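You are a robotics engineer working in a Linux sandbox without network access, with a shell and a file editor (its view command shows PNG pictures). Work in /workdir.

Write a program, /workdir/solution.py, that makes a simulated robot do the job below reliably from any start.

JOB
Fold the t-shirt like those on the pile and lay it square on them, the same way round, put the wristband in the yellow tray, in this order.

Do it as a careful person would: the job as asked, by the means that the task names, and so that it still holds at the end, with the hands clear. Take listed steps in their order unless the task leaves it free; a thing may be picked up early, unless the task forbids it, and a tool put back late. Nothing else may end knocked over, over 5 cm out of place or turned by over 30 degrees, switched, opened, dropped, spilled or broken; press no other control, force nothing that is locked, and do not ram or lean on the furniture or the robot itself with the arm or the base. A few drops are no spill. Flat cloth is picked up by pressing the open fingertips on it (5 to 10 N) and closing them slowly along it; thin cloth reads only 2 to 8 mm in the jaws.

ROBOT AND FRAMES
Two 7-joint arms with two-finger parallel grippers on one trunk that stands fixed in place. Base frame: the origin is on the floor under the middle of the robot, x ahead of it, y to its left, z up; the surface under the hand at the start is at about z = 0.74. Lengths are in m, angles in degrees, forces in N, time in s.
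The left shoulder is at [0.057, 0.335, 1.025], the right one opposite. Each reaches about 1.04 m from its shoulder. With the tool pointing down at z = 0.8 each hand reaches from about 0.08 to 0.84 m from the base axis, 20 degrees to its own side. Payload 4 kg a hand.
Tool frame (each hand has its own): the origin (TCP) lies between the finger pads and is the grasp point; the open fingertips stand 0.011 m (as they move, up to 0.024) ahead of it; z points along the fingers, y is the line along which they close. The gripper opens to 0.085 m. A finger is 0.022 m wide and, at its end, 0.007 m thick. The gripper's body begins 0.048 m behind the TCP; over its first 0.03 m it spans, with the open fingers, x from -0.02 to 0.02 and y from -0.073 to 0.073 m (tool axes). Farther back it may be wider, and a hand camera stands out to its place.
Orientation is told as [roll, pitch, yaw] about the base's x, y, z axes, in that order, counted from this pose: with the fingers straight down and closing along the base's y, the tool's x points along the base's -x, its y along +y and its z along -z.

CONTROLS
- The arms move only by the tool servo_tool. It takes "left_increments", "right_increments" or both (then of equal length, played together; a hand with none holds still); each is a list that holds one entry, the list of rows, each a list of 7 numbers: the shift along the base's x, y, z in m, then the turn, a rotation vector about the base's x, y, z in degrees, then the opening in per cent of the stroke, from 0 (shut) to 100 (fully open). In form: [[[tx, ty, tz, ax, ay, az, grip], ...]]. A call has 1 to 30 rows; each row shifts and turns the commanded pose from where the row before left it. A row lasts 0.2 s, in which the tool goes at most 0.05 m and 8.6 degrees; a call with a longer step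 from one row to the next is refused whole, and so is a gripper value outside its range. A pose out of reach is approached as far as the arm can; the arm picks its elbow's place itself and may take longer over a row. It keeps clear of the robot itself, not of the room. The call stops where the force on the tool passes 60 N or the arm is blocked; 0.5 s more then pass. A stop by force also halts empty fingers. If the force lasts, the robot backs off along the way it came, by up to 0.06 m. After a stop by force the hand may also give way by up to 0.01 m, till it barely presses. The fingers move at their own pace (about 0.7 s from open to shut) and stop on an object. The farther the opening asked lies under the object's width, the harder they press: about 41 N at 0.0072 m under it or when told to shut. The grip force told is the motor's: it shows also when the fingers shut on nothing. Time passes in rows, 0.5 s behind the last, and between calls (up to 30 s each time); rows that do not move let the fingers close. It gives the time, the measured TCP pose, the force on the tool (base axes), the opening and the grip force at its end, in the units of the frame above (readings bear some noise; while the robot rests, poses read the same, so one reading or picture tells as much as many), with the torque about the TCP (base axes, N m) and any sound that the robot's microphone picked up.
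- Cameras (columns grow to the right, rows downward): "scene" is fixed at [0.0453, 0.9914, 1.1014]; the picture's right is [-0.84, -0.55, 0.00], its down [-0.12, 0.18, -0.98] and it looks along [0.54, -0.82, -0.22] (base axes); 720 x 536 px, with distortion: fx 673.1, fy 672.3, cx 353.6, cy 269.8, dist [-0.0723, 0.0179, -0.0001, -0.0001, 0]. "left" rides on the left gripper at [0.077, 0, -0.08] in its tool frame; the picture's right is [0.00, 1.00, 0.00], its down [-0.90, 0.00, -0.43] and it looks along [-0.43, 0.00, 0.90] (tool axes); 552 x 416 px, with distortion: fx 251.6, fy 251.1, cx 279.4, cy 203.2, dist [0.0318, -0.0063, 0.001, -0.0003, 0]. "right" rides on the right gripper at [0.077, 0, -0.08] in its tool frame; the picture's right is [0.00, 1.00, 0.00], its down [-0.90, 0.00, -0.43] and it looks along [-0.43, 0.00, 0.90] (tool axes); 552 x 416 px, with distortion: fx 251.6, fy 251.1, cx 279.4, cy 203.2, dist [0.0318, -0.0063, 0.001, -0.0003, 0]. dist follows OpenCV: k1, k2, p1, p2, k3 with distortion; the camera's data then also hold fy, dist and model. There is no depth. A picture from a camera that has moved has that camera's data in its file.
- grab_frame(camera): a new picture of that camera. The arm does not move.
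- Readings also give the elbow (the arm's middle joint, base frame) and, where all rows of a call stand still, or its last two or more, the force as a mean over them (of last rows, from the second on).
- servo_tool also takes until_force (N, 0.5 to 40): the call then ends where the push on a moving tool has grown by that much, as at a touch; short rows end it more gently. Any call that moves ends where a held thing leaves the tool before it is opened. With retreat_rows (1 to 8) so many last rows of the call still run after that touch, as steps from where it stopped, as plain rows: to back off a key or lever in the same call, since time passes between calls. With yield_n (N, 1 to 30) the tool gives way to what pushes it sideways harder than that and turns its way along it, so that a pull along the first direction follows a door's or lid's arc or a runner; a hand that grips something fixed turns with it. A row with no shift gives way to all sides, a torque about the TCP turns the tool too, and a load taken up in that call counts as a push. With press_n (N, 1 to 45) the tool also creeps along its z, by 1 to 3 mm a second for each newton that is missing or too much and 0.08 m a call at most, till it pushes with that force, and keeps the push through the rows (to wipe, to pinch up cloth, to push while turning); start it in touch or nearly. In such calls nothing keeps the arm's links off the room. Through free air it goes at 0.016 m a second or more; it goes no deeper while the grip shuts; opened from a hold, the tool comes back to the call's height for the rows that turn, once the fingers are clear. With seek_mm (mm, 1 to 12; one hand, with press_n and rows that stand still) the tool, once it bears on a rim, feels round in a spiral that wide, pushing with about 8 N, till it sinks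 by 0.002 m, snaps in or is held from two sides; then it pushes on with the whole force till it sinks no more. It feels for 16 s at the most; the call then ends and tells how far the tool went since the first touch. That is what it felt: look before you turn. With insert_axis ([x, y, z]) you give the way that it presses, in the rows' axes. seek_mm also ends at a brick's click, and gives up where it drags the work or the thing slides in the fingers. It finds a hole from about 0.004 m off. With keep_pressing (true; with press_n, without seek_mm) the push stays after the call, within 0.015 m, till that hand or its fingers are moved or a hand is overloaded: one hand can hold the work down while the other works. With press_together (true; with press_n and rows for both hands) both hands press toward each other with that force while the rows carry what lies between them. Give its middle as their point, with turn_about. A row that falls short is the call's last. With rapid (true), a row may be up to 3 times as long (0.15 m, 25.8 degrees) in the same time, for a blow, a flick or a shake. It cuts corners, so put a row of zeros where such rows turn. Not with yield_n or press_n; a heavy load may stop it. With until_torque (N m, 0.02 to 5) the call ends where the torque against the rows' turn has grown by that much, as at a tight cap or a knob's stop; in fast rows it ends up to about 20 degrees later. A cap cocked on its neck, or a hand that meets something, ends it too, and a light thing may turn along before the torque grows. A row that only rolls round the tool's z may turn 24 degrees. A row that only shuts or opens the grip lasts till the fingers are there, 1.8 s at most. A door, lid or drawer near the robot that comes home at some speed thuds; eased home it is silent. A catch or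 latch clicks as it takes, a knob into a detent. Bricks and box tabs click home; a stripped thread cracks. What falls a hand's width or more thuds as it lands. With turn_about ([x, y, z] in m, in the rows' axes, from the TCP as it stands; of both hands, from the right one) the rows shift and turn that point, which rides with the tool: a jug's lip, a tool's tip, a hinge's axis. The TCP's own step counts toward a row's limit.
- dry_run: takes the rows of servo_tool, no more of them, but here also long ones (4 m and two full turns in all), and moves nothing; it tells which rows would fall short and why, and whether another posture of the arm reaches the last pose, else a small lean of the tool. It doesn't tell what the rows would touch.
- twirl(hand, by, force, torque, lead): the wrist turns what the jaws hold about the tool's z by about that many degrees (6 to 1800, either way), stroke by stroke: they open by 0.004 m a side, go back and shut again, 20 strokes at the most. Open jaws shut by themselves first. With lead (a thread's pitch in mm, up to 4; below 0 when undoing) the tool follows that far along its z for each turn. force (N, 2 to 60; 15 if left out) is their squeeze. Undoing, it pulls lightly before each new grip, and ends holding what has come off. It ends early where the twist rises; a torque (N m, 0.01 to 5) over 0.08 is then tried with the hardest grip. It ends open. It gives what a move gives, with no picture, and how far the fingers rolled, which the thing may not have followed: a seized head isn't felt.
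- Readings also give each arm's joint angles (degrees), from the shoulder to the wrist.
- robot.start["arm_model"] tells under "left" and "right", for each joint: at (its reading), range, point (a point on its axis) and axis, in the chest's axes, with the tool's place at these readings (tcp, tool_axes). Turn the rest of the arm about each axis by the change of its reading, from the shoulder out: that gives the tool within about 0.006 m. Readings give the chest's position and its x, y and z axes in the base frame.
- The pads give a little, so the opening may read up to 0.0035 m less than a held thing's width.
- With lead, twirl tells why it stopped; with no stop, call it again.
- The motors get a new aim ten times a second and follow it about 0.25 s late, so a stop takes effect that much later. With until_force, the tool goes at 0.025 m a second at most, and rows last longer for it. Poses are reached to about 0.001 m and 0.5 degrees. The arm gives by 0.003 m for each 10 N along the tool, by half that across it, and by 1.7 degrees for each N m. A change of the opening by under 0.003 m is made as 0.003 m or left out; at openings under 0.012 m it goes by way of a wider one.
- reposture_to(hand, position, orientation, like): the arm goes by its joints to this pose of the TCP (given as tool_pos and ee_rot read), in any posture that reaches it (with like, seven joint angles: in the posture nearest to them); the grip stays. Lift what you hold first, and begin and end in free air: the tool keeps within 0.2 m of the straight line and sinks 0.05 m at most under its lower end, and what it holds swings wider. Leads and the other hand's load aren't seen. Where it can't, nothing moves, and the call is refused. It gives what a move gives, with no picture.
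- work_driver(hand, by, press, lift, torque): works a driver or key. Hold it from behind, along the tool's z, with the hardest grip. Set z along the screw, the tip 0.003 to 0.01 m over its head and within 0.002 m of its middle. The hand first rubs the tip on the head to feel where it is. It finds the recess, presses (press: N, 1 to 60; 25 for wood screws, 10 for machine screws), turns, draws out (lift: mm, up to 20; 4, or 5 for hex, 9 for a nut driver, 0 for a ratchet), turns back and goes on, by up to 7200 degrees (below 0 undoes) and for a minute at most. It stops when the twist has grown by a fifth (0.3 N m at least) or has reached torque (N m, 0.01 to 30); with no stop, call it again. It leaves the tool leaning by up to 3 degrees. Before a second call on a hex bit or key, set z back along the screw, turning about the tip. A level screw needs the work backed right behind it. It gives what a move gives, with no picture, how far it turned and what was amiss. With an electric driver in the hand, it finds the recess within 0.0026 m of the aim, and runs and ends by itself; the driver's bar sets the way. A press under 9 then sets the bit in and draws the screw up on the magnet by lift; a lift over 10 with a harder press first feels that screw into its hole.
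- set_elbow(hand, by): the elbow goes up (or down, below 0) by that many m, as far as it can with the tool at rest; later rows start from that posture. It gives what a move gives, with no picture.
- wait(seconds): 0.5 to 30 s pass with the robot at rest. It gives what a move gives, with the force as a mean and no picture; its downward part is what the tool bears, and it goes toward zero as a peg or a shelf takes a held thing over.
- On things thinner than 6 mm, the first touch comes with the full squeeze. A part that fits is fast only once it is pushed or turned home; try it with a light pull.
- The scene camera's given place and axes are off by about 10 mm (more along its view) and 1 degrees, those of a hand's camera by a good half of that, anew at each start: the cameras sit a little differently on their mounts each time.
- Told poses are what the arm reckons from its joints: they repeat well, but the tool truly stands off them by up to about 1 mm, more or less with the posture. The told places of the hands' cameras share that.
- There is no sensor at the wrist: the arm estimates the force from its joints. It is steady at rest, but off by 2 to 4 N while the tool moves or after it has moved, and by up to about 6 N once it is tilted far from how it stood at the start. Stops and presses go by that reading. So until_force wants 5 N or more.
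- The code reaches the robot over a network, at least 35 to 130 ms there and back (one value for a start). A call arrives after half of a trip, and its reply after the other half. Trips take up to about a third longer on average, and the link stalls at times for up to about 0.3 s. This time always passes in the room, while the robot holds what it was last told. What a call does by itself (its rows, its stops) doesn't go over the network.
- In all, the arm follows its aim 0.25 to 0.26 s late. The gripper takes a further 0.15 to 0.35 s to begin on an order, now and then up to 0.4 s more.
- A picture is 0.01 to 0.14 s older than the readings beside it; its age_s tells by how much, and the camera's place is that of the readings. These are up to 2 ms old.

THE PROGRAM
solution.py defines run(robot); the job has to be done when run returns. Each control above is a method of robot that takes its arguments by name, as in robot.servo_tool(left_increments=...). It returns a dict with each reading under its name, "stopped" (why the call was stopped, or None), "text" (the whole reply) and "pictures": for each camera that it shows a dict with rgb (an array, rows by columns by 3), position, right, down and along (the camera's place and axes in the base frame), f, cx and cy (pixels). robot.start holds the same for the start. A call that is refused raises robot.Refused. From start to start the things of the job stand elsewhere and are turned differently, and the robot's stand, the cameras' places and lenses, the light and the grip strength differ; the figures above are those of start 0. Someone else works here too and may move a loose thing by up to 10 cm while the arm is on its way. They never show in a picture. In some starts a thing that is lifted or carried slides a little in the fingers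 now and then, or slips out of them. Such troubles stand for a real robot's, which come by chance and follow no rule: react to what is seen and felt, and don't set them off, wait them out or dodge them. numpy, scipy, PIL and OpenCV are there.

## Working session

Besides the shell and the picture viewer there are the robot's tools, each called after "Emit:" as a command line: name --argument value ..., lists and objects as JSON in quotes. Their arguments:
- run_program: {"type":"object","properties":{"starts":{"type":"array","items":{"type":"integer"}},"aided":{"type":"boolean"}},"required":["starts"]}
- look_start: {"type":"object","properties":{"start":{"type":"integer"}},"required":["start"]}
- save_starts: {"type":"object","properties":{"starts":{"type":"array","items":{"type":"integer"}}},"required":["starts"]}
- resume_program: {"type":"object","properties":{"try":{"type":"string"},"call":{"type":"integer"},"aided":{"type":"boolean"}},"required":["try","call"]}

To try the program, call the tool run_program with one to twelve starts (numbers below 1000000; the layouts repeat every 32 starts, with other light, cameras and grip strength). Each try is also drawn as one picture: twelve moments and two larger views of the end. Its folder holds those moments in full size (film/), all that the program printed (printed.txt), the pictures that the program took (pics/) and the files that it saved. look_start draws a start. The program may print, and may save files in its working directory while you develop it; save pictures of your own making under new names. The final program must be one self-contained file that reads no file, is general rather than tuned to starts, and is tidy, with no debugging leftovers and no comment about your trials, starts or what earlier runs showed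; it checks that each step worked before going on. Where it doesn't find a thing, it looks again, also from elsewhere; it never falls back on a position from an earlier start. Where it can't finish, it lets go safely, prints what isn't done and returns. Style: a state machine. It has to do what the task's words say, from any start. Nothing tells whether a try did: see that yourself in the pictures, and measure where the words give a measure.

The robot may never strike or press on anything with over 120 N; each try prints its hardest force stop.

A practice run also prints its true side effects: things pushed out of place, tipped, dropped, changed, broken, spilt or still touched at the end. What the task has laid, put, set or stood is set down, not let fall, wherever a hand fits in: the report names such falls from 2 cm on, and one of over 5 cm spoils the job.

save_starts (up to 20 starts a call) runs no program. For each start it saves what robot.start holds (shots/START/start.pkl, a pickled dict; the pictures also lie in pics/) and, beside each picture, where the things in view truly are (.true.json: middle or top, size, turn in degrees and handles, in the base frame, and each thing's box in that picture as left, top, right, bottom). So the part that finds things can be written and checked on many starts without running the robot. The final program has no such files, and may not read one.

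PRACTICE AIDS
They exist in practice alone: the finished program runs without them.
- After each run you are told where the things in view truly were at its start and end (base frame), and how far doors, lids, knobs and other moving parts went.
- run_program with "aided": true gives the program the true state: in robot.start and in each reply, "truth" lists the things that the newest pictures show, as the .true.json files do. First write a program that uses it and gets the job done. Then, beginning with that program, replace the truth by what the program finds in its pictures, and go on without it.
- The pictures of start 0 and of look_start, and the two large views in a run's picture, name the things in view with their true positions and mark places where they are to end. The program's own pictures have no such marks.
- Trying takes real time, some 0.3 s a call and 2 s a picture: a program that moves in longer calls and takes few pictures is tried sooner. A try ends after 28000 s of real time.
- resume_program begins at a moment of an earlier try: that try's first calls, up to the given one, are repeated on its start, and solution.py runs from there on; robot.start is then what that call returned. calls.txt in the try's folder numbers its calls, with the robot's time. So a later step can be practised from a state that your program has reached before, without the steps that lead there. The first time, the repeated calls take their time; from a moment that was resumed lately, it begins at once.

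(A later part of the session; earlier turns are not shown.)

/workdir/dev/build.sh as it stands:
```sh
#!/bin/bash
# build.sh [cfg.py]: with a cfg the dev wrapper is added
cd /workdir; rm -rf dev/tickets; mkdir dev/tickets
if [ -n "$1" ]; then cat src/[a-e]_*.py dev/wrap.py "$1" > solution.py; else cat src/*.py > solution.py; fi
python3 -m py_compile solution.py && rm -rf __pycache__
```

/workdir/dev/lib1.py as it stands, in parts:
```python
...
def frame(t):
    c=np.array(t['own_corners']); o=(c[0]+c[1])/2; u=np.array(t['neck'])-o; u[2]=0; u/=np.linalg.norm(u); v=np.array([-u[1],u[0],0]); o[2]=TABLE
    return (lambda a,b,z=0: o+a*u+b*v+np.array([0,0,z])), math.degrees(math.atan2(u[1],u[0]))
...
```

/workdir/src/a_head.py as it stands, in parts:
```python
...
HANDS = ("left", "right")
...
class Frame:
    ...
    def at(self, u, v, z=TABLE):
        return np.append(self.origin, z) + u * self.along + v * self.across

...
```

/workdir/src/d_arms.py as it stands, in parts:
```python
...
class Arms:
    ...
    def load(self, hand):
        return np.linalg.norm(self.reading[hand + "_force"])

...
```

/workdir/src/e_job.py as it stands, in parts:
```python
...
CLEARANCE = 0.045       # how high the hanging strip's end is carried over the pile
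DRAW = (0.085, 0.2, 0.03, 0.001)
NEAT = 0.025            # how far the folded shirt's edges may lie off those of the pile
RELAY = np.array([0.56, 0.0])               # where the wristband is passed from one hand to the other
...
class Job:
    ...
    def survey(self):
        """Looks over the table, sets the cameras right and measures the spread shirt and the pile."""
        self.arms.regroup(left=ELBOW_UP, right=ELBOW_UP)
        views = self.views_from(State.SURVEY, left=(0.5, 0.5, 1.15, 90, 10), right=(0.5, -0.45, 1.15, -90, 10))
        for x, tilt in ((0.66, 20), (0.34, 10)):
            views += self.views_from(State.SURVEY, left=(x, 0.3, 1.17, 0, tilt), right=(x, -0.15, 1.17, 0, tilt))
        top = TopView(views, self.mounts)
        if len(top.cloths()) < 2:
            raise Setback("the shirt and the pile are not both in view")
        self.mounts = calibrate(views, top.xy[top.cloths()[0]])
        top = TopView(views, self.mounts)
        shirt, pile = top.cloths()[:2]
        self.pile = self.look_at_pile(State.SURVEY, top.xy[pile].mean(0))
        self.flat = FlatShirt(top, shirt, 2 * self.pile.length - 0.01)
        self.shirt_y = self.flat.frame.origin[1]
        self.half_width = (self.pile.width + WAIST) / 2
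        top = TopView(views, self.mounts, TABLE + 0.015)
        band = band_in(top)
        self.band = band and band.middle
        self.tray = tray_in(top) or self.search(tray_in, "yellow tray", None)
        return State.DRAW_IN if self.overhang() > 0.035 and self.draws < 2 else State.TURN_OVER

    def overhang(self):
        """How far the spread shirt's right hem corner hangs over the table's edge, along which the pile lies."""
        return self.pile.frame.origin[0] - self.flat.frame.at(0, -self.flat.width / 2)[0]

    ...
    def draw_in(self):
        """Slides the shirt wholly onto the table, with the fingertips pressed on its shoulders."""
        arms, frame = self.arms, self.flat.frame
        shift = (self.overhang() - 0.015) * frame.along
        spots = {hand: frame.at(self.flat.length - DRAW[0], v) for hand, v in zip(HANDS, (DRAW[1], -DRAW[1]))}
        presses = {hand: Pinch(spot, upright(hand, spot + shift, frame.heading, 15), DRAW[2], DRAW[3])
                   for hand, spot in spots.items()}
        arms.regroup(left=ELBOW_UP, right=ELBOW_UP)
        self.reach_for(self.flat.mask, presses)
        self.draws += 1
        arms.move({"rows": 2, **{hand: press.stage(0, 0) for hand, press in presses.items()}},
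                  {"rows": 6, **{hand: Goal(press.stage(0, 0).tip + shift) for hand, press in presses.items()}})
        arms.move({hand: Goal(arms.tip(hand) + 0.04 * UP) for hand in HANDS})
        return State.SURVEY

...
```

View /workdir/view/a.png

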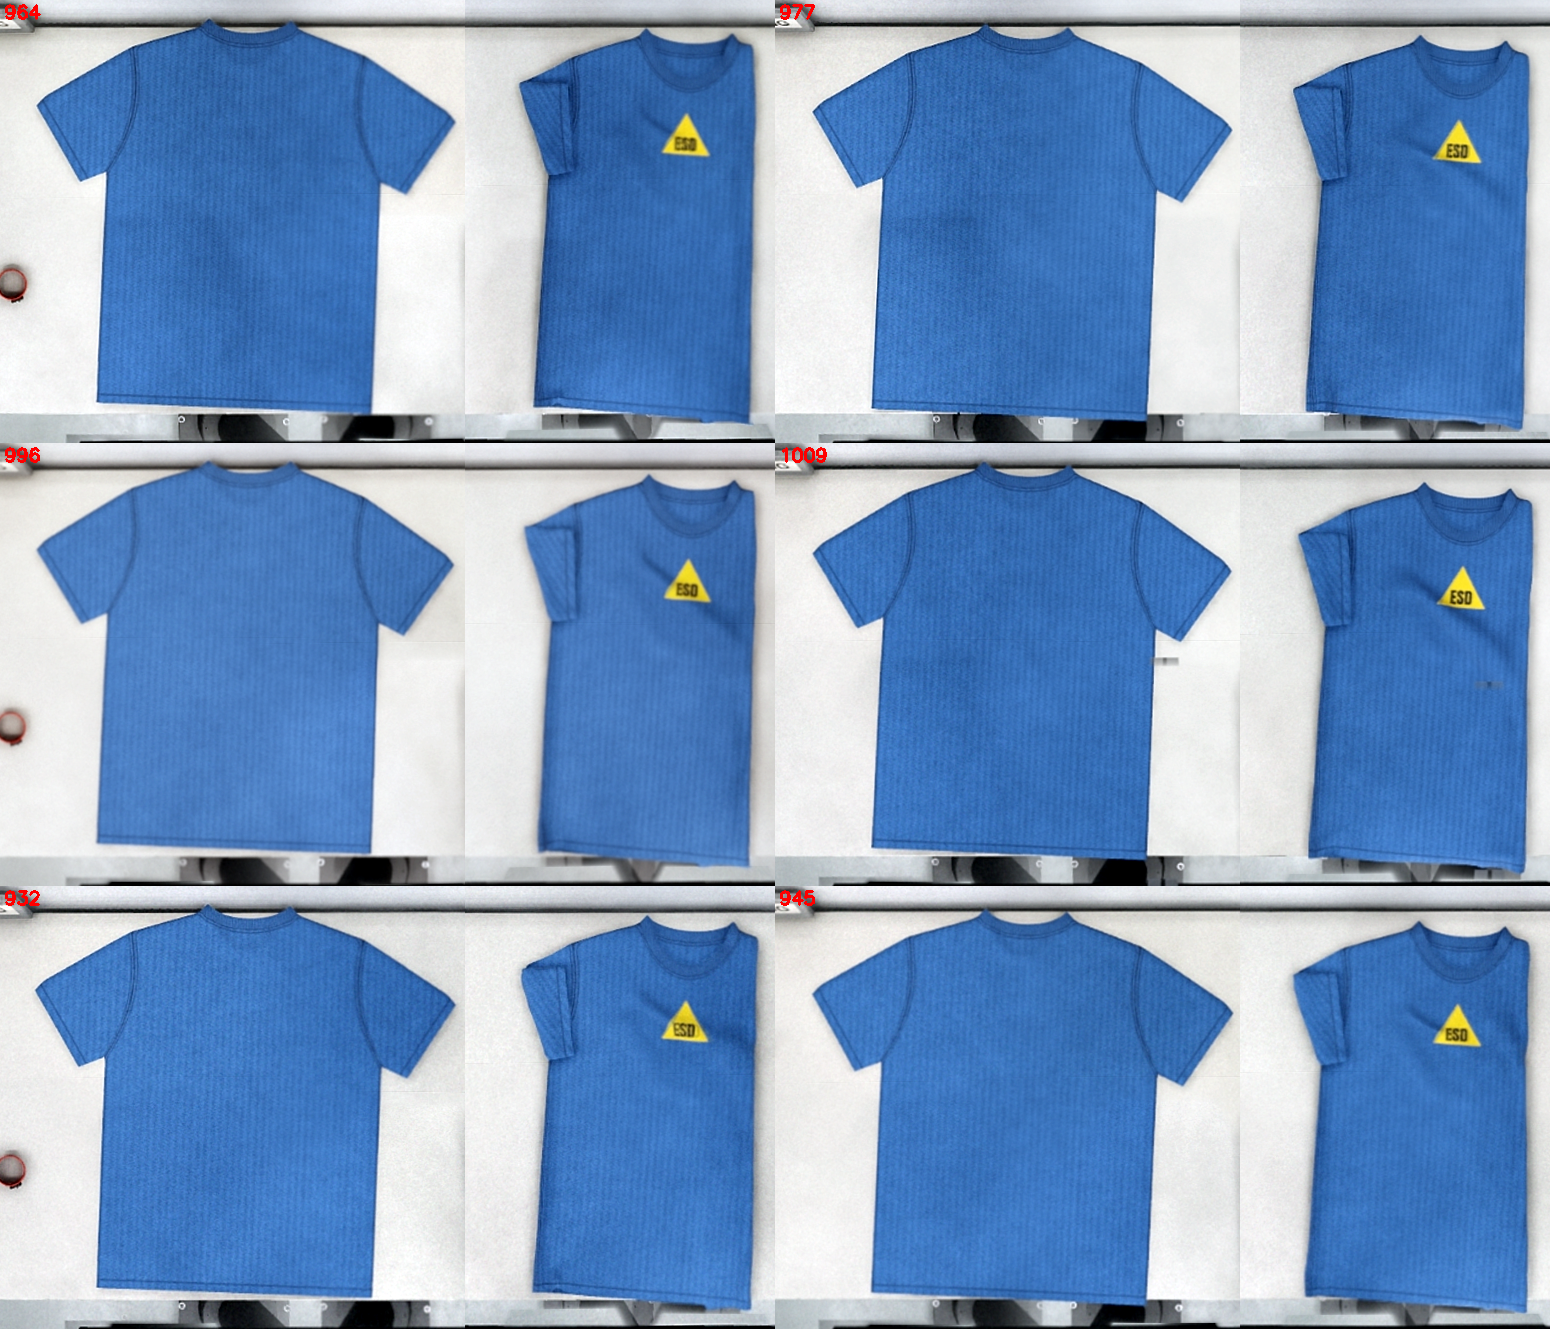

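```bash
cd /workdir; python3 - <<'EOF'
p='src/e_job.py'; s=open(p).read()
s=s.replace("DRAW = (0.085, 0.2, 0.03, 0.001)\n","")
s=s.replace('''        spots = {hand: frame.at(self.flat.length - DRAW[0], v) for hand, v in zip(HANDS, (DRAW[1], -DRAW[1]))}
''','''        spots = {hand: frame.at(self.flat.length - 0.075, v) for hand, v in zip(HANDS, (0.15, -0.15))}
''').replace("DRAW[2], DRAW[3])","0.03, 0.001)").replace("self.overhang() > 0.035","self.overhang() > 0.028")
open(p,'w').write(s)
EOF
dev/build.sh; cat > dev/wid.py <<'EOF'
import glob,pickle,numpy as np,re,sys
np.set_printoptions(precision=2,suppress=True,linewidth=200)
R=[]
for d in sorted(sum([glob.glob('runs/%s*'%a) for a in sys.argv[1:]],[])):
    try: s0,a,b=[pickle.load(open(d+'/state_%s.pkl'%k,'rb')) for k in('survey','turn_over','tuck_side')]
    except Exception: continue
    if not b['shirt'][2]['narrow']: continue
    n=int(d.split('start')[1].split('_')[0]); h=a['half_width']; A=a['shirt'][2]; B=b['shirt'][2]; f=s0['flat'][2]
    L=pickle.load(open(d+'/log.pkl','rb'))
    def hold(t): 
        o=[r for g,r in L if g==t and all(0.001<r.get(h+'_opening',0)<.015 for h in('left','right'))]; return [o[0][h+'_opening'] for h in('left','right')]
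    row=[*[-A['right']@[1,u]-h for u in(.05,.35,.65)],*[-B['right']@[1,u]-h for u in(.05,.35,.65)],*[B['left']@[1,u]-h for u in(.05,.35,.65)],(B['left']-B['right'])@[1,.35]-2*h]
    ex=[n%32,f['frame'][2]['origin'][0],f['frame'][2]['origin'][1],f['frame'][2]['heading'],A['frame'][2]['origin'][1],A['frame'][2]['heading'],B['frame'][2]['heading'],f['width'],f['cuff'],*hold('turn_over'),*hold('tuck_side')]
    R.append([1000*x for x in row]+ex)
    print(d[5:].replace('_start',' '),'L%-2d'%(n%32),' '.join('%+3.0f'%(1000*x)+' |'*(i%3==2) for i,x in enumerate(row)),'| x %.2f y %.2f yaw %+.1f y1 %+.2f yaw1 %+.1f yaw2 %+.1f W %.3f cuff %.3f'%tuple(ex[1:9]),np.array(ex[9:])*1000)
R=np.array(R); print(R.mean(0)); print(R.std(0)); C=np.corrcoef(R.T); print(C[[1,4,7,9]])
EOF
python3 dev/wid.py 030 031 033 034
```

```text
030 673 L1   -6 -13 -20 |  -1  -8 -14 |  -3  -6 -10 | -14 | x 0.19 y 0.02 yaw +0.0 y1 -0.01 yaw1 -1.6 yaw2 -1.4 W 0.498 cuff 0.381 [3.2 6.1 6.3 4.4]
030 677 L5   -1 -11 -21 |  -0  -9 -17 |  -2  -7 -11 | -15 | x 0.19 y 0.05 yaw -0.9 y1 -0.01 yaw1 -2.5 yaw2 -2.0 W 0.497 cuff 0.378 [4.  4.3 4.3 4.3]
030 680 L8   -5 -11 -18 |  +1  -7 -14 |  +1  -3  -6 | -10 | x 0.19 y 0.02 yaw +0.0 y1 -0.01 yaw1 -2.4 yaw2 -2.4 W 0.498 cuff 0.379 [3.1 5.1 3.1 3.9]
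030 682 L10  +2  -6 -14 |  +1  -5 -10 |  -1  -5  -8 |  -9 | x 0.19 y 0.15 yaw +0.4 y1 -0.01 yaw1 -2.9 yaw2 -2.1 W 0.499 cuff 0.380 [5.2 4.8 6.4 4.4]
030 683 L11  +3  -6 -15 |  +3  -3  -8 |  +3  -7 -16 |  -9 | x 0.23 y 0.14 yaw +2.0 y1 -0.02 yaw1 -2.9 yaw2 -1.3 W 0.499 cuff 0.380 [5.6 5.3 3.8 3.8]
030 688 L16  -6 -10 -15 |  -3  -6  -9 |  -5  -5  -5 | -11 | x 0.18 y 0.02 yaw -0.2 y1 -0.01 yaw1 -2.0 yaw2 -1.6 W 0.500 cuff 0.379 [5.1 3.9 4.3 3.9]
030 690 L18  -2  -8 -14 |  -3  -5  -7 |  -1  -7 -14 | -13 | x 0.19 y 0.07 yaw +0.0 y1 -0.01 yaw1 -2.1 yaw2 -1.2 W 0.498 cuff 0.381 [3.6 3.6 5.  5.3]
030 692 L20  -2  -7 -12 |  -5  -5  -6 |  -3  -7 -11 | -12 | x 0.18 y 0.10 yaw +0.8 y1 -0.01 yaw1 -2.6 yaw2 -1.9 W 0.499 cuff 0.381 [4.8 4.8 3.2 4.5]
030 694 L22  -3  -8 -13 |  -1  -5  -9 |  -2  -5  -8 | -10 | x 0.23 y 0.07 yaw +0.2 y1 -0.04 yaw1 -1.4 yaw2 -0.8 W 0.501 cuff 0.381 [4.4 5.6 5.6 4.4]
030 696 L24  +1  -5 -11 |  +4  -4 -12 |  +3  -0  -3 |  -4 | x 0.23 y 0.07 yaw +0.0 y1 -0.03 yaw1 -2.8 yaw2 -2.4 W 0.498 cuff 0.381 [3.2 4.  3.2 4.8]
030 700 L28  -5 -13 -20 |  -1  -7 -13 |  -1  -5  -9 | -12 | x 0.20 y 0.08 yaw -1.2 y1 -0.01 yaw1 -2.4 yaw2 -2.0 W 0.501 cuff 0.380 [4.4 3.5 4.8 4.4]
030 703 L31  +5  -6 -16 |  +5  -5 -16 |  +3  -1  -6 |  -7 | x 0.27 y 0.07 yaw -0.1 y1 -0.11 yaw1 -2.3 yaw2 -1.8 W 0.496 cuff 0.379 [3.5 3.5 3.5 4.4]
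031 704 L0   -1  -8 -15 |  -1  -4  -7 |  +0  -6 -13 | -10 | x 0.23 y 0.02 yaw -0.0 y1 -0.03 yaw1 -2.4 yaw2 -1.0 W 0.498 cuff 0.381 [3.8 3.8 5.8 4.5]
031 707 L3   +1  -8 -16 |  +6 -10 -26 |  +2  -6 -14 | -16 | x 0.28 y 0.02 yaw -0.0 y1 -0.10 yaw1 -3.0 yaw2 -2.6 W 0.500 cuff 0.382 [3.6 3.2 4.1 4.1]
031 710 L6   +3 -10 -23 |  +6  -7 -21 |  +4  -1  -6 |  -9 | x 0.28 y -0.03 yaw +0.0 y1 -0.11 yaw1 -2.5 yaw2 -2.1 W 0.498 cuff 0.381 [3.1 3.1 3.7 4.3]
031 711 L7   -4 -12 -21 |  +0 -10 -19 |  -3  -6  -8 | -15 | x 0.19 y 0.02 yaw -0.3 y1 -0.01 yaw1 -2.4 yaw2 -2.5 W 0.500 cuff 0.379 [5.3 3.1 3.7 4.7]
031 719 L15  +3  -5 -14 |  +3  -7 -18 |  +2  -4  -9 | -11 | x 0.23 y 0.17 yaw -2.1 y1 -0.03 yaw1 -2.6 yaw2 -2.4 W 0.497 cuff 0.378 [3.7 3.2 4.4 4.8]
031 723 L19  -3  -6  -9 |  +4  -3  -9 |  +2  -0  -3 |  -3 | x 0.18 y 0.07 yaw +0.0 y1 -0.01 yaw1 -2.3 yaw2 -1.7 W 0.500 cuff 0.382 [6.  3.6 4.  4. ]
031 725 L21  -7 -12 -17 |  -1  -7 -13 |  -1  -5  -9 | -12 | x 0.23 y -0.03 yaw +0.0 y1 -0.04 yaw1 -1.7 yaw2 -1.6 W 0.498 cuff 0.379 [7.3 5.  4.3 5.3]
031 730 L26  -1  -7 -13 |  -2  -4  -5 |  -4  -7 -10 | -11 | x 0.22 y 0.13 yaw +1.5 y1 -0.04 yaw1 -2.1 yaw2 -1.4 W 0.499 cuff 0.381 [3.6 3.2 5.2 5.2]
031 731 L27 -10 -10 -10 |  -4  -6  -9 |  -4  -6  -8 | -12 | x 0.18 y 0.07 yaw +0.0 y1 -0.01 yaw1 -1.2 yaw2 -1.0 W 0.498 cuff 0.381 [4.  6.7 8.  4. ]
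031 733 L29  +1 -10 -20 |  +4  -6 -16 |  +2  -4 -10 | -10 | x 0.21 y 0.20 yaw -0.7 y1 -0.03 yaw1 -3.1 yaw2 -2.9 W 0.498 cuff 0.378 [3.2 5.1 5.7 4.9]
031 734 L30 -40 -27 -13 | -20 -22 -23 | -21 -25 -29 | -47 | x 0.21 y -0.05 yaw +0.8 y1 -0.05 yaw1 +1.2 yaw2 +0.1 W 0.474 cuff 0.331 [4.8 4.5 3.6 3.9]
031 742 L6   -1 -12 -23 |  -2 -11 -21 |  -4  -8 -11 | -19 | x 0.29 y -0.03 yaw -0.2 y1 -0.10 yaw1 -3.8 yaw2 -2.6 W 0.502 cuff 0.380 [3.8 4.6 3.8 3.5]
033 835 L3   +1 -11 -23 |  -3  -8 -12 |  -3  -9 -15 | -16 | x 0.29 y 0.02 yaw -0.1 y1 -0.11 yaw1 -2.9 yaw2 -2.1 W 0.500 cuff 0.381 [4.  4.3 3.6 4.9]
033 837 L5   -1  -7 -13 |  +2  -5 -12 |  +1  -2  -6 |  -7 | x 0.19 y 0.06 yaw -0.8 y1 -0.01 yaw1 -2.2 yaw2 -1.5 W 0.501 cuff 0.381 [4.1 4.1 6.3 4.1]
033 838 L6   +6 -11 -27 |  +8 -13 -34 |  +2  -4 -10 | -17 | x 0.27 y -0.03 yaw -0.3 y1 -0.10 yaw1 -4.0 yaw2 -2.8 W 0.494 cuff 0.374 [4.9 4.9 3.5 5.5]
033 840 L8   -7 -12 -17 |  -2  -7 -13 |  -5  -5  -5 | -12 | x 0.19 y 0.02 yaw +0.0 y1 -0.01 yaw1 -2.2 yaw2 -2.9 W 0.498 cuff 0.381 [3.7 5.3 4.4 4.8]
033 841 L9   +6  -6 -18 |  +2  -4 -11 |  +2  -7 -15 | -11 | x 0.24 y 0.22 yaw -1.9 y1 -0.03 yaw1 -3.0 yaw2 -1.8 W 0.498 cuff 0.380 [4.1 4.1 3.6 3.6]
033 854 L22  -1 -10 -20 |  +4  -8 -20 |  +0  -2  -4 | -10 | x 0.23 y 0.07 yaw +0.0 y1 -0.03 yaw1 -2.6 yaw2 -2.7 W 0.498 cuff 0.381 [3.6 4.8 3.9 4.5]
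033 867 L3   +2 -10 -22 |  +2 -10 -22 |  +1  -7 -15 | -17 | x 0.28 y 0.02 yaw -0.1 y1 -0.11 yaw1 -3.1 yaw2 -2.3 W 0.499 cuff 0.378 [3.2 4.8 4.  4.8]
033 869 L5   -3 -12 -22 |  -2 -12 -21 |  -2  -8 -13 | -19 | x 0.19 y 0.06 yaw -0.9 y1 -0.01 yaw1 -2.0 yaw2 -0.8 W 0.497 cuff 0.377 [4.4 3.9 3.6 5.2]
033 870 L6   +3 -10 -22 |  +6  -7 -21 |  +3  -3  -9 | -10 | x 0.28 y -0.03 yaw +0.0 y1 -0.10 yaw1 -2.9 yaw2 -2.4 W 0.498 cuff 0.381 [3.6 3.1 3.9 3.9]
033 872 L8   -1 -14 -26 |  +2  -8 -19 |  -1  -7 -14 | -16 | x 0.18 y 0.02 yaw -0.3 y1 -0.01 yaw1 -4.0 yaw2 -3.6 W 0.499 cuff 0.379 [3.9 3.9 3.9 3.6]
033 873 L9   +4  -6 -16 |  +2  -3  -8 |  +3  -4 -11 |  -7 | x 0.23 y 0.22 yaw -1.9 y1 -0.03 yaw1 -2.5 yaw2 -2.4 W 0.498 cuff 0.380 [4.4 3.3 5.9 4.8]
033 886 L22  +1  -8 -17 |  +2  -4 -11 |  +2  -4  -9 |  -8 | x 0.23 y 0.07 yaw +0.0 y1 -0.02 yaw1 -2.4 yaw2 -2.4 W 0.498 cuff 0.381 [3.6 3.2 4.  4.8]
034 812 L12  +9  -3 -16 |  +3  -3  -9 |  +5  -6 -18 |  -9 | x 0.22 y 0.17 yaw +0.0 y1 +0.00 yaw1 -4.4 yaw2 -2.0 W 0.498 cuff 0.377 [3.8 5.1 3.8 4.8]
034 813 L13  +8  -4 -16 |  +7  -1 -10 |  +6  -3 -12 |  -5 | x 0.30 y 0.08 yaw -2.5 y1 -0.10 yaw1 -4.5 yaw2 -3.4 W 0.499 cuff 0.380 [3.5 4.  3.5 4. ]
034 815 L15  +6  -5 -17 |  +8  -5 -18 |  +5  +0  -5 |  -5 | x 0.24 y 0.17 yaw -2.0 y1 -0.03 yaw1 -3.0 yaw2 -2.6 W 0.499 cuff 0.379 [3.6 3.9 3.6 4.8]
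034 816 L16  -3 -11 -18 |  +4  -8 -21 |  +1  -2  -4 | -10 | x 0.17 y 0.02 yaw -0.1 y1 -0.01 yaw1 -1.9 yaw2 -1.9 W 0.498 cuff 0.379 [3.6 5.5 6.  3.6]
034 818 L18  -4 -11 -18 |  -2  -9 -16 |  -2  -6 -11 | -15 | x 0.19 y 0.07 yaw -0.1 y1 -0.01 yaw1 -2.4 yaw2 -2.0 W 0.498 cuff 0.379 [3.6 3.9 4.4 5.7]
034 821 L21  -4 -11 -18 |  -4  -9 -15 |  -4  -9 -13 | -18 | x 0.23 y -0.03 yaw +0.0 y1 -0.02 yaw1 -2.7 yaw2 -1.5 W 0.498 cuff 0.381 [4.  4.  4.8 4. ]
034 825 L25  +0  -7 -14 |  +3  -2  -7 |  +3  -5 -12 |  -7 | x 0.17 y 0.19 yaw +2.2 y1 -0.01 yaw1 -2.4 yaw2 -1.0 W 0.498 cuff 0.380 [3.9 3.9 7.6 5.3]
034 828 L28  -7 -13 -19 |  -3 -11 -19 |  -3 -10 -16 | -21 | x 0.20 y 0.07 yaw -1.1 y1 -0.02 yaw1 -2.1 yaw2 -1.3 W 0.499 cuff 0.379 [4.  4.  4.  4.5]
034 830 L30  -1 -12 -24 |  -1 -12 -22 |  -4  -6  -9 | -18 | x 0.23 y -0.03 yaw -0.1 y1 -0.02 yaw1 -3.0 yaw2 -2.2 W 0.499 cuff 0.379 [3.5 3.5 6.1 3.5]
034 832 L0   +2 -12 -26 |  +0 -10 -20 |  -3  -9 -15 | -18 | x 0.23 y 0.02 yaw -0.2 y1 -0.02 yaw1 -3.4 yaw2 -3.3 W 0.497 cuff 0.377 [3.1 3.9 3.6 4.8]
034 834 L2   -6 -11 -16 |  +0  -9 -19 |  -3  -5  -7 | -14 | x 0.20 y 0.01 yaw +1.6 y1 -0.00 yaw1 -2.8 yaw2 -3.7 W 0.498 cuff 0.380 [4.1 4.1 4.8 3.6]
034 838 L6   +4 -11 -26 |  +7  -9 -24 |  +4  -4 -13 | -13 | x 0.27 y -0.03 yaw -0.5 y1 -0.10 yaw1 -4.4 yaw2 -3.8 W 0.494 cuff 0.373 [4.1 6.4 4.3 6.4]
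[ -1.33  -9.58 -17.84   0.81  -7.17 -15.14  -0.51  -5.42 -10.33 -12.59  14.06   0.22   0.06  -0.19  -0.04  -2.6   -2.06   0.5    0.38   0.     0.     0.     0.  ]
[7.03 3.69 4.4  4.52 3.45 6.07 4.17 3.73 4.63 6.54 9.37 0.04 0.07 0.93 0.04 0.91 0.8  0.   0.01 0.   0.   0.   0.  ]
[[ 0.81  1.    0.38  0.67  0.87  0.49  0.81  0.72  0.43  0.87 -0.05  0.17  0.63 -0.16  0.   -0.5  -0.16  0.64  0.7  -0.08 -0.14  0.09  0.11]
 [ 0.63  0.87  0.45  0.5   1.    0.76  0.69  0.66  0.44  0.9   0.03 -0.05  0.63 -0.04  0.19 -0.32 -0.07  0.62  0.67 -0.   -0.06  0.21  0.07]
 [ 0.71  0.72  0.06  0.84  0.66  0.12  0.83  1.    0.86  0.92 -0.08  0.1   0.25 -0.21 -0.03 -0.45 -0.42  0.69  0.77 -0.13 -0.08  0.07  0.07]
 [ 0.74  0.87  0.27  0.74  0.9   0.47  0.84  0.92  0.72  1.   -0.03  0.03  0.47 -0.15  0.08 -0.42 -0.28  0.72  0.79 -0.08 -0.07  0.15  0.08]]
```

```bash
cd /workdir && dev/build.sh && wc solution.py && awk 'length>120' solution.py | head && cat src/a_head.py src/b_sight.py
```

```text
 1122  6575 56647 solution.py
"""Fold the t-shirt like those on the pile, lay it on them, then put the wristband in the yellow tray.

The shirt lies face down with its collar away from the robot. It is folded in three two-handed moves:
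  1. its right side is carried right over, which turns it face up with one side folded under;
  2. it is lifted along the other fold line, so that the free side hangs, and laid down on that side;
  3. the strip is lifted across its middle and laid on the pile, collar end first.
Each move is aimed from a fresh top view made by the hand cameras, and checked in the next one.
The states, and where each one leads after a setback, are listed in State and PLAN.
"""
import collections
import contextlib
import enum
import math

import cv2
import numpy as np
from scipy import ndimage
from scipy.optimize import least_squares
from scipy.spatial import cKDTree
from scipy.spatial.transform import Rotation

UP = np.array([0.0, 0.0, 1.0])
TABLE = 0.74            # height of the table top
CLOTH = 0.742           # height of flat cloth
BAND = 0.026            # radius of the wristband
RIM = 0.024             # height of the tray

HANDS = ("left", "right")
SHOULDER = {"left": np.array([0.057, 0.335, 1.025]), "right": np.array([0.057, -0.335, 1.025])}
TIP = 0.0245            # from the TCP to the ends of the shut fingers
WRIST = TIP + 0.309     # from the ends of the shut fingers to the wrist centre
SPAN = (0.285, 0.721)   # how near to its shoulder and how far from it a wrist can be
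REACH = 1.02            # how far from its shoulder a hand is sent
STROKE = 0.085          # the widest opening of a gripper
GIVE = 0.03             # how far an arm that bears a load may stay off its aim


class Setback(Exception):
    """A step did not work out."""


class OutOfReach(Setback):
    """A move fell short although nothing was in its way."""


def unit(vector):
    vector = np.asarray(vector, float)
    return vector / np.linalg.norm(vector)


class Frame:
    """A frame on the table: u runs along its heading, v to the left of that."""

    def __init__(self, origin, yaw):
        self.origin = np.array(origin[:2], float)
        self.yaw = yaw
        self.heading = math.degrees(yaw)
        self.along = np.array([math.cos(yaw), math.sin(yaw), 0.0])
        self.across = np.cross(UP, self.along)

    def at(self, u, v, z=TABLE):
        return np.append(self.origin, z) + u * self.along + v * self.across

    def local(self, points):
        return (np.asarray(points)[..., :2] - self.origin) @ np.column_stack([self.along, self.across])[:2]

    def moved(self, u, v, turn=0.0):
        return Frame(self.at(u, v), self.yaw + turn)


# ---------------------------------------------------------------------------------------------- sight

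FINGERS = np.array([(240, 225), (322, 225), (345, 275), (385, 275), (552, 392), (552, 416), (0, 416), (0, 377),
                    (160, 275), (215, 275)], np.int32)      # where the shut gripper hides the picture
BLUE_LEVEL = 0.125
BARE_LEVEL = 0.7
CELL = 0.002


class View:
    """One picture of a hand camera, as maps of how blue, yellow, red and light it is."""

    def __init__(self, hand, picture, shut=True):
        self.hand = hand
        self.picture = picture
        rgb = cv2.GaussianBlur(picture["rgb"].astype(np.float32), (0, 0), 0.7)
        self.free = cv2.fillPoly(np.ones(rgb.shape[:2], np.uint8), [FINGERS] if shut else [], 0).astype(bool)
        pixels = rgb[self.free] + 2
        pale = pixels[np.ptp(np.log(pixels), axis=1) < 0.3]
        white = np.full(3, 200.0, np.float32)
        if len(pale) > 2000:
            white = np.median(pale[pale.sum(1) >= np.percentile(pale.sum(1), 60)], axis=0)
        red, green, blue = np.moveaxis(rgb / white, 2, 0)
        self.maps = {"blue": (blue - red) / (blue + red + 0.03),
                     "yellow": (np.minimum(red, green) - blue) / (green + blue + 0.1),
                     "red": (red - np.maximum(green, blue) - np.maximum(green - blue, 0) / 2) / (red + green + 0.1),
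                     "light": (red + green + blue) / 3}
        self.matrix = np.array([[picture["f"], 0, picture["cx"]], [0, picture["fy"], picture["cy"]], [0, 0, 1]])

    def pose(self, mount):
        """The camera's place and axes, set right by its mount's shift and turn."""
        axes = np.column_stack([self.picture[name] for name in ("right", "down", "along")])
        return self.picture["position"] + axes @ mount[:3], axes @ Rotation.from_rotvec(mount[3:]).as_matrix()

    def project(self, points, mount):
        place, axes = self.pose(mount)
        seen = (points - place) @ axes
        depth = np.maximum(seen[..., 2], 1e-3)
        x, y = seen[..., 0] / depth, seen[..., 1] / depth
        k1, k2, p1, p2, k3 = self.picture["dist"]
        r2 = x * x + y * y
        gain = 1 + r2 * (k1 + r2 * (k2 + r2 * k3))
        column = self.matrix[0, 0] * (x * gain + 2 * p1 * x * y + p2 * (r2 + 2 * x * x)) + self.matrix[0, 2]
        row = self.matrix[1, 1] * (y * gain + p1 * (r2 + 2 * y * y) + 2 * p2 * x * y) + self.matrix[1, 2]
        return np.where(r2 < 2.2, column, -9).astype(np.float32), np.where(r2 < 2.2, row, -9).astype(np.float32)

    def rays(self, pixels):
        if not len(pixels):
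            return np.zeros((0, 3))
        flat = cv2.undistortPoints(pixels.reshape(-1, 1, 2).astype(float), self.matrix, np.array(self.picture["dist"]))
        return np.column_stack([flat.reshape(-1, 2), np.ones(len(pixels))])

    def ground(self, rays, mount, height):
        place, axes = self.pose(mount)
        along = rays @ axes.T
        return place[:2] + along[:, :2] * ((height - place[2]) / np.minimum(along[:, 2], -0.05))[:, None]

    def cloth_edges(self):
        """Rays through edges between cloth and bare table, and through points a step farther along them."""
        blue = self.maps["blue"]
        outlines, _ = cv2.findContours((blue > BLUE_LEVEL).astype(np.uint8), cv2.RETR_LIST, cv2.CHAIN_APPROX_NONE)
        pixels = np.vstack([np.zeros((0, 2), int)] + [line[::3, 0] for line in outlines if len(line) > 100])
        inner = cv2.erode(self.free.astype(np.uint8), np.ones((13, 13)), borderValue=0).astype(bool)
        pixels = pixels[inner[pixels[:, 1], pixels[:, 0]]].astype(float)

        def sample(image, at):
            return ndimage.map_coordinates(image, at.T[::-1], order=1)

        slope = np.column_stack([sample(ndimage.gaussian_filter(blue, 2, order=order), pixels)
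                                 for order in ((0, 1), (1, 0))])
        outward = -slope / (np.linalg.norm(slope, axis=1, keepdims=True) + 1e-9)
        for _ in range(4):
            pixels = pixels + outward * np.clip((sample(blue, pixels) - BLUE_LEVEL) / 0.12, -0.7, 0.7)[:, None]
        bare = sample(self.maps["light"], pixels + 4 * outward) > BARE_LEVEL
        along = outward[bare] @ np.array([[0, 1], [-1, 0]])
        return self.rays(pixels[bare]), self.rays(pixels[bare] + along)


class TopView:
    """Several views laid together on a level plane; rows run along x and columns along y."""

    def __init__(self, views, mounts, height=CLOTH):
        xs, ys = np.arange(0.1, 1.1, CELL), np.arange(-0.95, 0.95, CELL)
        self.xy = np.stack(np.meshgrid(xs, ys, indexing="ij"), -1)
        points = np.dstack([self.xy, np.full(self.xy.shape[:2], height)])
        total = np.full(self.xy.shape[:2], 1e-9)
        self.maps = {name: np.zeros_like(total) for name in views[0].maps}
        for view in views:
            columns, rows = view.project(points, mounts[view.hand])
            place, _ = view.pose(mounts[view.hand])
            margin = cv2.distanceTransform(np.pad(view.free, 1).astype(np.uint8), cv2.DIST_L2, 3)[1:-1, 1:-1]
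            weight = cv2.remap(np.clip((margin - 2) / 12, 0, 1), columns, rows, cv2.INTER_LINEAR)
            weight = weight * ((place[2] - height) / np.linalg.norm(points - place, axis=2)) ** 16
            total += weight
            for name, image in view.maps.items():
                self.maps[name] += weight * cv2.remap(image, columns, rows, cv2.INTER_LINEAR)
        self.seen = total > 1e-6
        self.maps = {name: image / total for name, image in self.maps.items()}

    def patches(self, mask, least_area):
        """The connected parts of a mask, with their holes filled, largest first."""
        mask = ndimage.binary_opening(ndimage.binary_fill_holes(mask), iterations=1)
        labels, count = ndimage.label(mask)
        areas = np.bincount(labels.ravel(), minlength=count + 1)[1:] * CELL ** 2
        return [labels == index + 1 for index in np.argsort(-areas) if areas[index] >= least_area]

    def cloths(self, where=True):
        blue = ndimage.binary_opening((self.maps["blue"] > BLUE_LEVEL) & where, iterations=1)
        return self.patches(blue, 0.04)

    def whole(self, mask):
        """Whether all round a patch was in view."""
        rim = ndimage.binary_dilation(mask, iterations=3) & ~mask
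        return self.seen[rim].mean() > 0.99


def calibrate(views, shirt_points):
    """How each camera sits on its mount: the shift and turn that lay the flat shirt's edges in all views together."""
    spread = np.tile([0.006] * 3 + [math.radians(0.6)] * 3, 2)
    shirt = cKDTree(shirt_points[::7])

    def mounts(guess):
        return dict(zip(HANDS, (guess * spread).reshape(2, 6)))

    def laid(guess, which):
        return [view.ground(rays[which], mounts(guess)[view.hand], CLOTH) for view, rays in zip(views, edges)]

    edges = []
    for view in views:
        rays = view.cloth_edges()
        near = shirt.query(view.ground(rays[0], np.zeros(6), CLOTH))[0] < 0.025
        edges.append([part[near] for part in rays])
    guess = np.zeros(12)
    for reach in (0.035, 0.02, 0.01, 0.006):
        points = laid(guess, 0)
        ways = np.vstack(laid(guess, 1)) - np.vstack(points)
        ways /= np.linalg.norm(ways, axis=1, keepdims=True)
        owner = np.concatenate([np.full(len(part), index) for index, part in enumerate(points)])
        points = np.vstack(points)
        pairs = []
        for index in np.unique(owner):
            own, others = np.flatnonzero(owner == index), np.flatnonzero(owner != index)
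            pairs.append(np.column_stack([others, own[cKDTree(points[own]).query(points[others])[1]]]))
        first, second = np.vstack(pairs).T
        gap = points[first] - points[second]
        match = ((np.linalg.norm(gap, axis=1) < reach) & ((ways[first] * ways[second]).sum(1) > 0.95)
                 & (np.abs((gap * ways[second]).sum(1)) < 0.006))
        first, second = first[match], second[match]
        if len(first) < 200:
            raise Setback("too little of the shirt's outline is in view")
        across = ways[second] @ np.array([[0, 1], [-1, 0]])

        def misfit(trial):
            places = np.vstack(laid(trial, 0))
            return np.concatenate([((places[first] - places[second]) * across).sum(1), trial * 0.003])

        guess = least_squares(misfit, guess, loss="soft_l1", f_scale=reach / 5).x
    return mounts(guess)
```

```bash
cd /workdir && cat src/c_measure.py
```

```text
# ---------------------------------------------------------------------------------------------- measuring

def outline_of(top, mask):
    return top.xy[ndimage.binary_dilation(mask) & ~mask]


def edge_line(points, start, end, side):
    """The line v = offset + slope * u along the left (side 1) or right (side -1) edge of an outline."""
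    places = []
    for u in np.arange(start, end, 0.01):
        cut = points[np.abs(points[:, 0] - u) < 0.004, 1]
        if len(cut):
            places.append((u, side * np.max(side * cut)))
    if len(places) < 8:
        raise Setback("an edge of the cloth is missing in the picture")
    u, v = np.array(places).T
    return least_squares(lambda line: line[0] + line[1] * u - v, [np.median(v), 0], loss="cauchy", f_scale=0.003).x


def centred(frame, outline, start, end):
    """The frame turned and shifted onto the middle line between an outline's two sides, and their distance."""
    for _ in range(2):
        left, right = (edge_line(frame.local(outline), start, end, side) for side in (1, -1))
        offset, slope = (left + right) / 2
        frame = frame.moved(0, offset, math.atan(slope))
    return frame, (left - right) @ [1, (start + end) / 2]


def near_end(points, half_width):
    """Where an outline ends toward the robot, over its middle part."""
    cuts = [points[np.abs(points[:, 1] - v) < 0.005, 0] for v in np.linspace(-half_width, half_width, 15)]
    return float(np.median([cut.min() for cut in cuts if len(cut)]))


def emblem_in(top, mask):
    """The middle of the yellow print on a shirt's front, or None."""
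    prints = top.patches(mask & (top.maps["yellow"] > 0.15), 0.0012)
    return top.xy[prints[0]].mean(0) if prints else None


def band_in(top):
    """The red wristband, or None."""
    red = top.maps["red"] > 0.11
    for patch in top.patches(ndimage.binary_dilation(red, iterations=8), 0.003):
        band = Footprint(top.xy[patch & red])
        if 0.036 < band.size[1] < 0.1:
            return band
    return None


def tray_in(top, in_part=False):
    """The yellow tray, or None."""
    for patch in top.patches(top.maps["yellow"] > 0.15, 0.004):
        tray = Footprint(top.xy[patch])
        if tray.size[1] < 0.21 and (in_part or (tray.size > [0.095, 0.135]).all() and top.whole(patch)):
            return tray
    return None


class Footprint:
    """The least rectangle round a thing; its frame starts in the middle and heads along the short side."""

    def __init__(self, points):
        middle, sides, angle = cv2.minAreaRect(points.astype(np.float32))
        heading = angle if sides[0] < sides[1] else angle + 90
        self.frame = Frame(middle, math.radians((heading + 90) % 180 - 90))
        self.middle = self.frame.origin
        self.size = np.sort(sides)

    def nearest_side(self, point):
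        """How far inside the nearest side a point lies, and the way out across that side."""
        local = self.frame.local(point)
        inside = self.size / 2 - np.abs(local)
        side = inside.argmin()
        return inside[side], math.copysign(1, local[side]) * (self.frame.along, self.frame.across)[side]


class FlatShirt:
    """The shirt as it lies spread out; its frame starts in the middle of the hem."""

    def __init__(self, top, mask, length):
        if not top.whole(mask):
            raise Setback("a part of the shirt is out of view")
        if emblem_in(top, mask) is not None:
            raise Setback("the shirt does not lie face down")
        outline = outline_of(top, mask)
        start = Frame((outline[:, 0].max() - length, np.median(outline[:, 1])), 0.0)
        frame, self.width = centred(start, outline, 0.1, 0.36)
        self.frame = frame.moved(frame.local(outline)[:, 0].max() - length, 0)
        self.length = length
        self.mask = mask
        points = self.frame.local(outline)
        upper = points[points[:, 0] > length / 2]
        self.cuff = -upper[:, 1].min()
        if abs(upper[:, 1].max() - self.cuff) > 0.05 or self.cuff < 0.6 * self.width:
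            raise Setback("the shirt is not spread out")
        self.sleeve_edge = edge_line(upper[:, ::-1] * [-1, 1], self.width / 2 - 0.02, self.cuff - 0.02, 1)


class TurnedShirt:
    """The shirt face up with the side toward the pile folded under, and perhaps the other side too."""

    def __init__(self, top, mask, flat):
        if not top.whole(mask):
            raise Setback("a part of the shirt is out of view")
        self.mask = mask
        self.outline = outline_of(top, mask)
        frame = Frame(emblem_in(top, mask), 0.0)
        for _ in range(2):
            left, right = (edge_line(frame.local(self.outline), -0.4, -0.14, side) for side in (1, -1))
            self.narrow = (left - right) @ [1, -0.27] < 0.68 * flat.width
            middle = (left + right) / 2 if self.narrow else left - [flat.width / 2, 0]
            frame = frame.moved(0, 0, math.atan2(-(middle @ [1, -0.36]), 0.36))
        points = frame.local(self.outline)
        self.frame = frame.moved(points[np.abs(points[:, 1]) < 0.11, 0].max() - flat.length, 0)
        points = self.frame.local(self.outline)
        self.hem = near_end(points, 0.1)
        self.left = edge_line(points, 0.08, 0.62 if self.narrow else 0.38, 1)
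        self.right = edge_line(points, 0.08, 0.62, -1)


class Pile:
    """The folded shirts, from two views; their frame starts in the middle of the fold and heads for the collar."""

    def __init__(self, views, mounts, near):
        self.top = self.height(views, mounts, near)
        top = TopView(views[:1], mounts, self.top - 0.004)
        mask = self.find(top, near)
        if not top.whole(mask):
            raise Setback("a part of the pile is out of view")
        self.outline = outline_of(top, mask)
        start = Frame((np.percentile(self.outline[:, 0], 2), np.median(self.outline[:, 1])), 0.0)
        frame, self.width = centred(start, self.outline, 0.04, 0.28)
        self.frame = frame.moved(near_end(frame.local(self.outline), 0.35 * self.width), 0)
        self.length = self.frame.local(self.outline)[:, 0].max()
        self.middle = self.frame.at(self.length / 2, 0)[:2]

    @staticmethod
    def find(top, near):
        for mask in top.cloths():
            if np.linalg.norm(top.xy[mask].mean(0) - near) < 0.15:
                return mask
        raise Setback("the pile is not in view")

    def height(self, views, mounts, near):
        """The height at which the two lines of sight to the top shirt's emblem meet."""
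        level = TABLE + 0.05
        spots, slopes = [], []
        for view in views:
            top = TopView([view], mounts, level)
            emblem = emblem_in(top, self.find(top, near))
            if emblem is None:
                raise Setback("no shirt's front shows on top of the pile")
            camera, _ = view.pose(mounts[view.hand])
            spots.append(emblem)
            slopes.append((camera[:2] - emblem) / (camera[2] - level))
        spread = slopes[0] - slopes[1]
        return level + (spots[1] - spots[0]) @ spread / (spread @ spread)

    def covers(self, points, margin):
        return np.all(np.abs(self.frame.local(points) - [self.length / 2, 0])
                      < np.array([self.length, self.width]) / 2 + margin, axis=-1)

    def bounds(self, outline):
        """How far an outline reaches to the front, right, back and left in this pile's frame."""
        points = self.frame.local(outline)
        return np.concatenate([points.min(0), points.max(0)])
```

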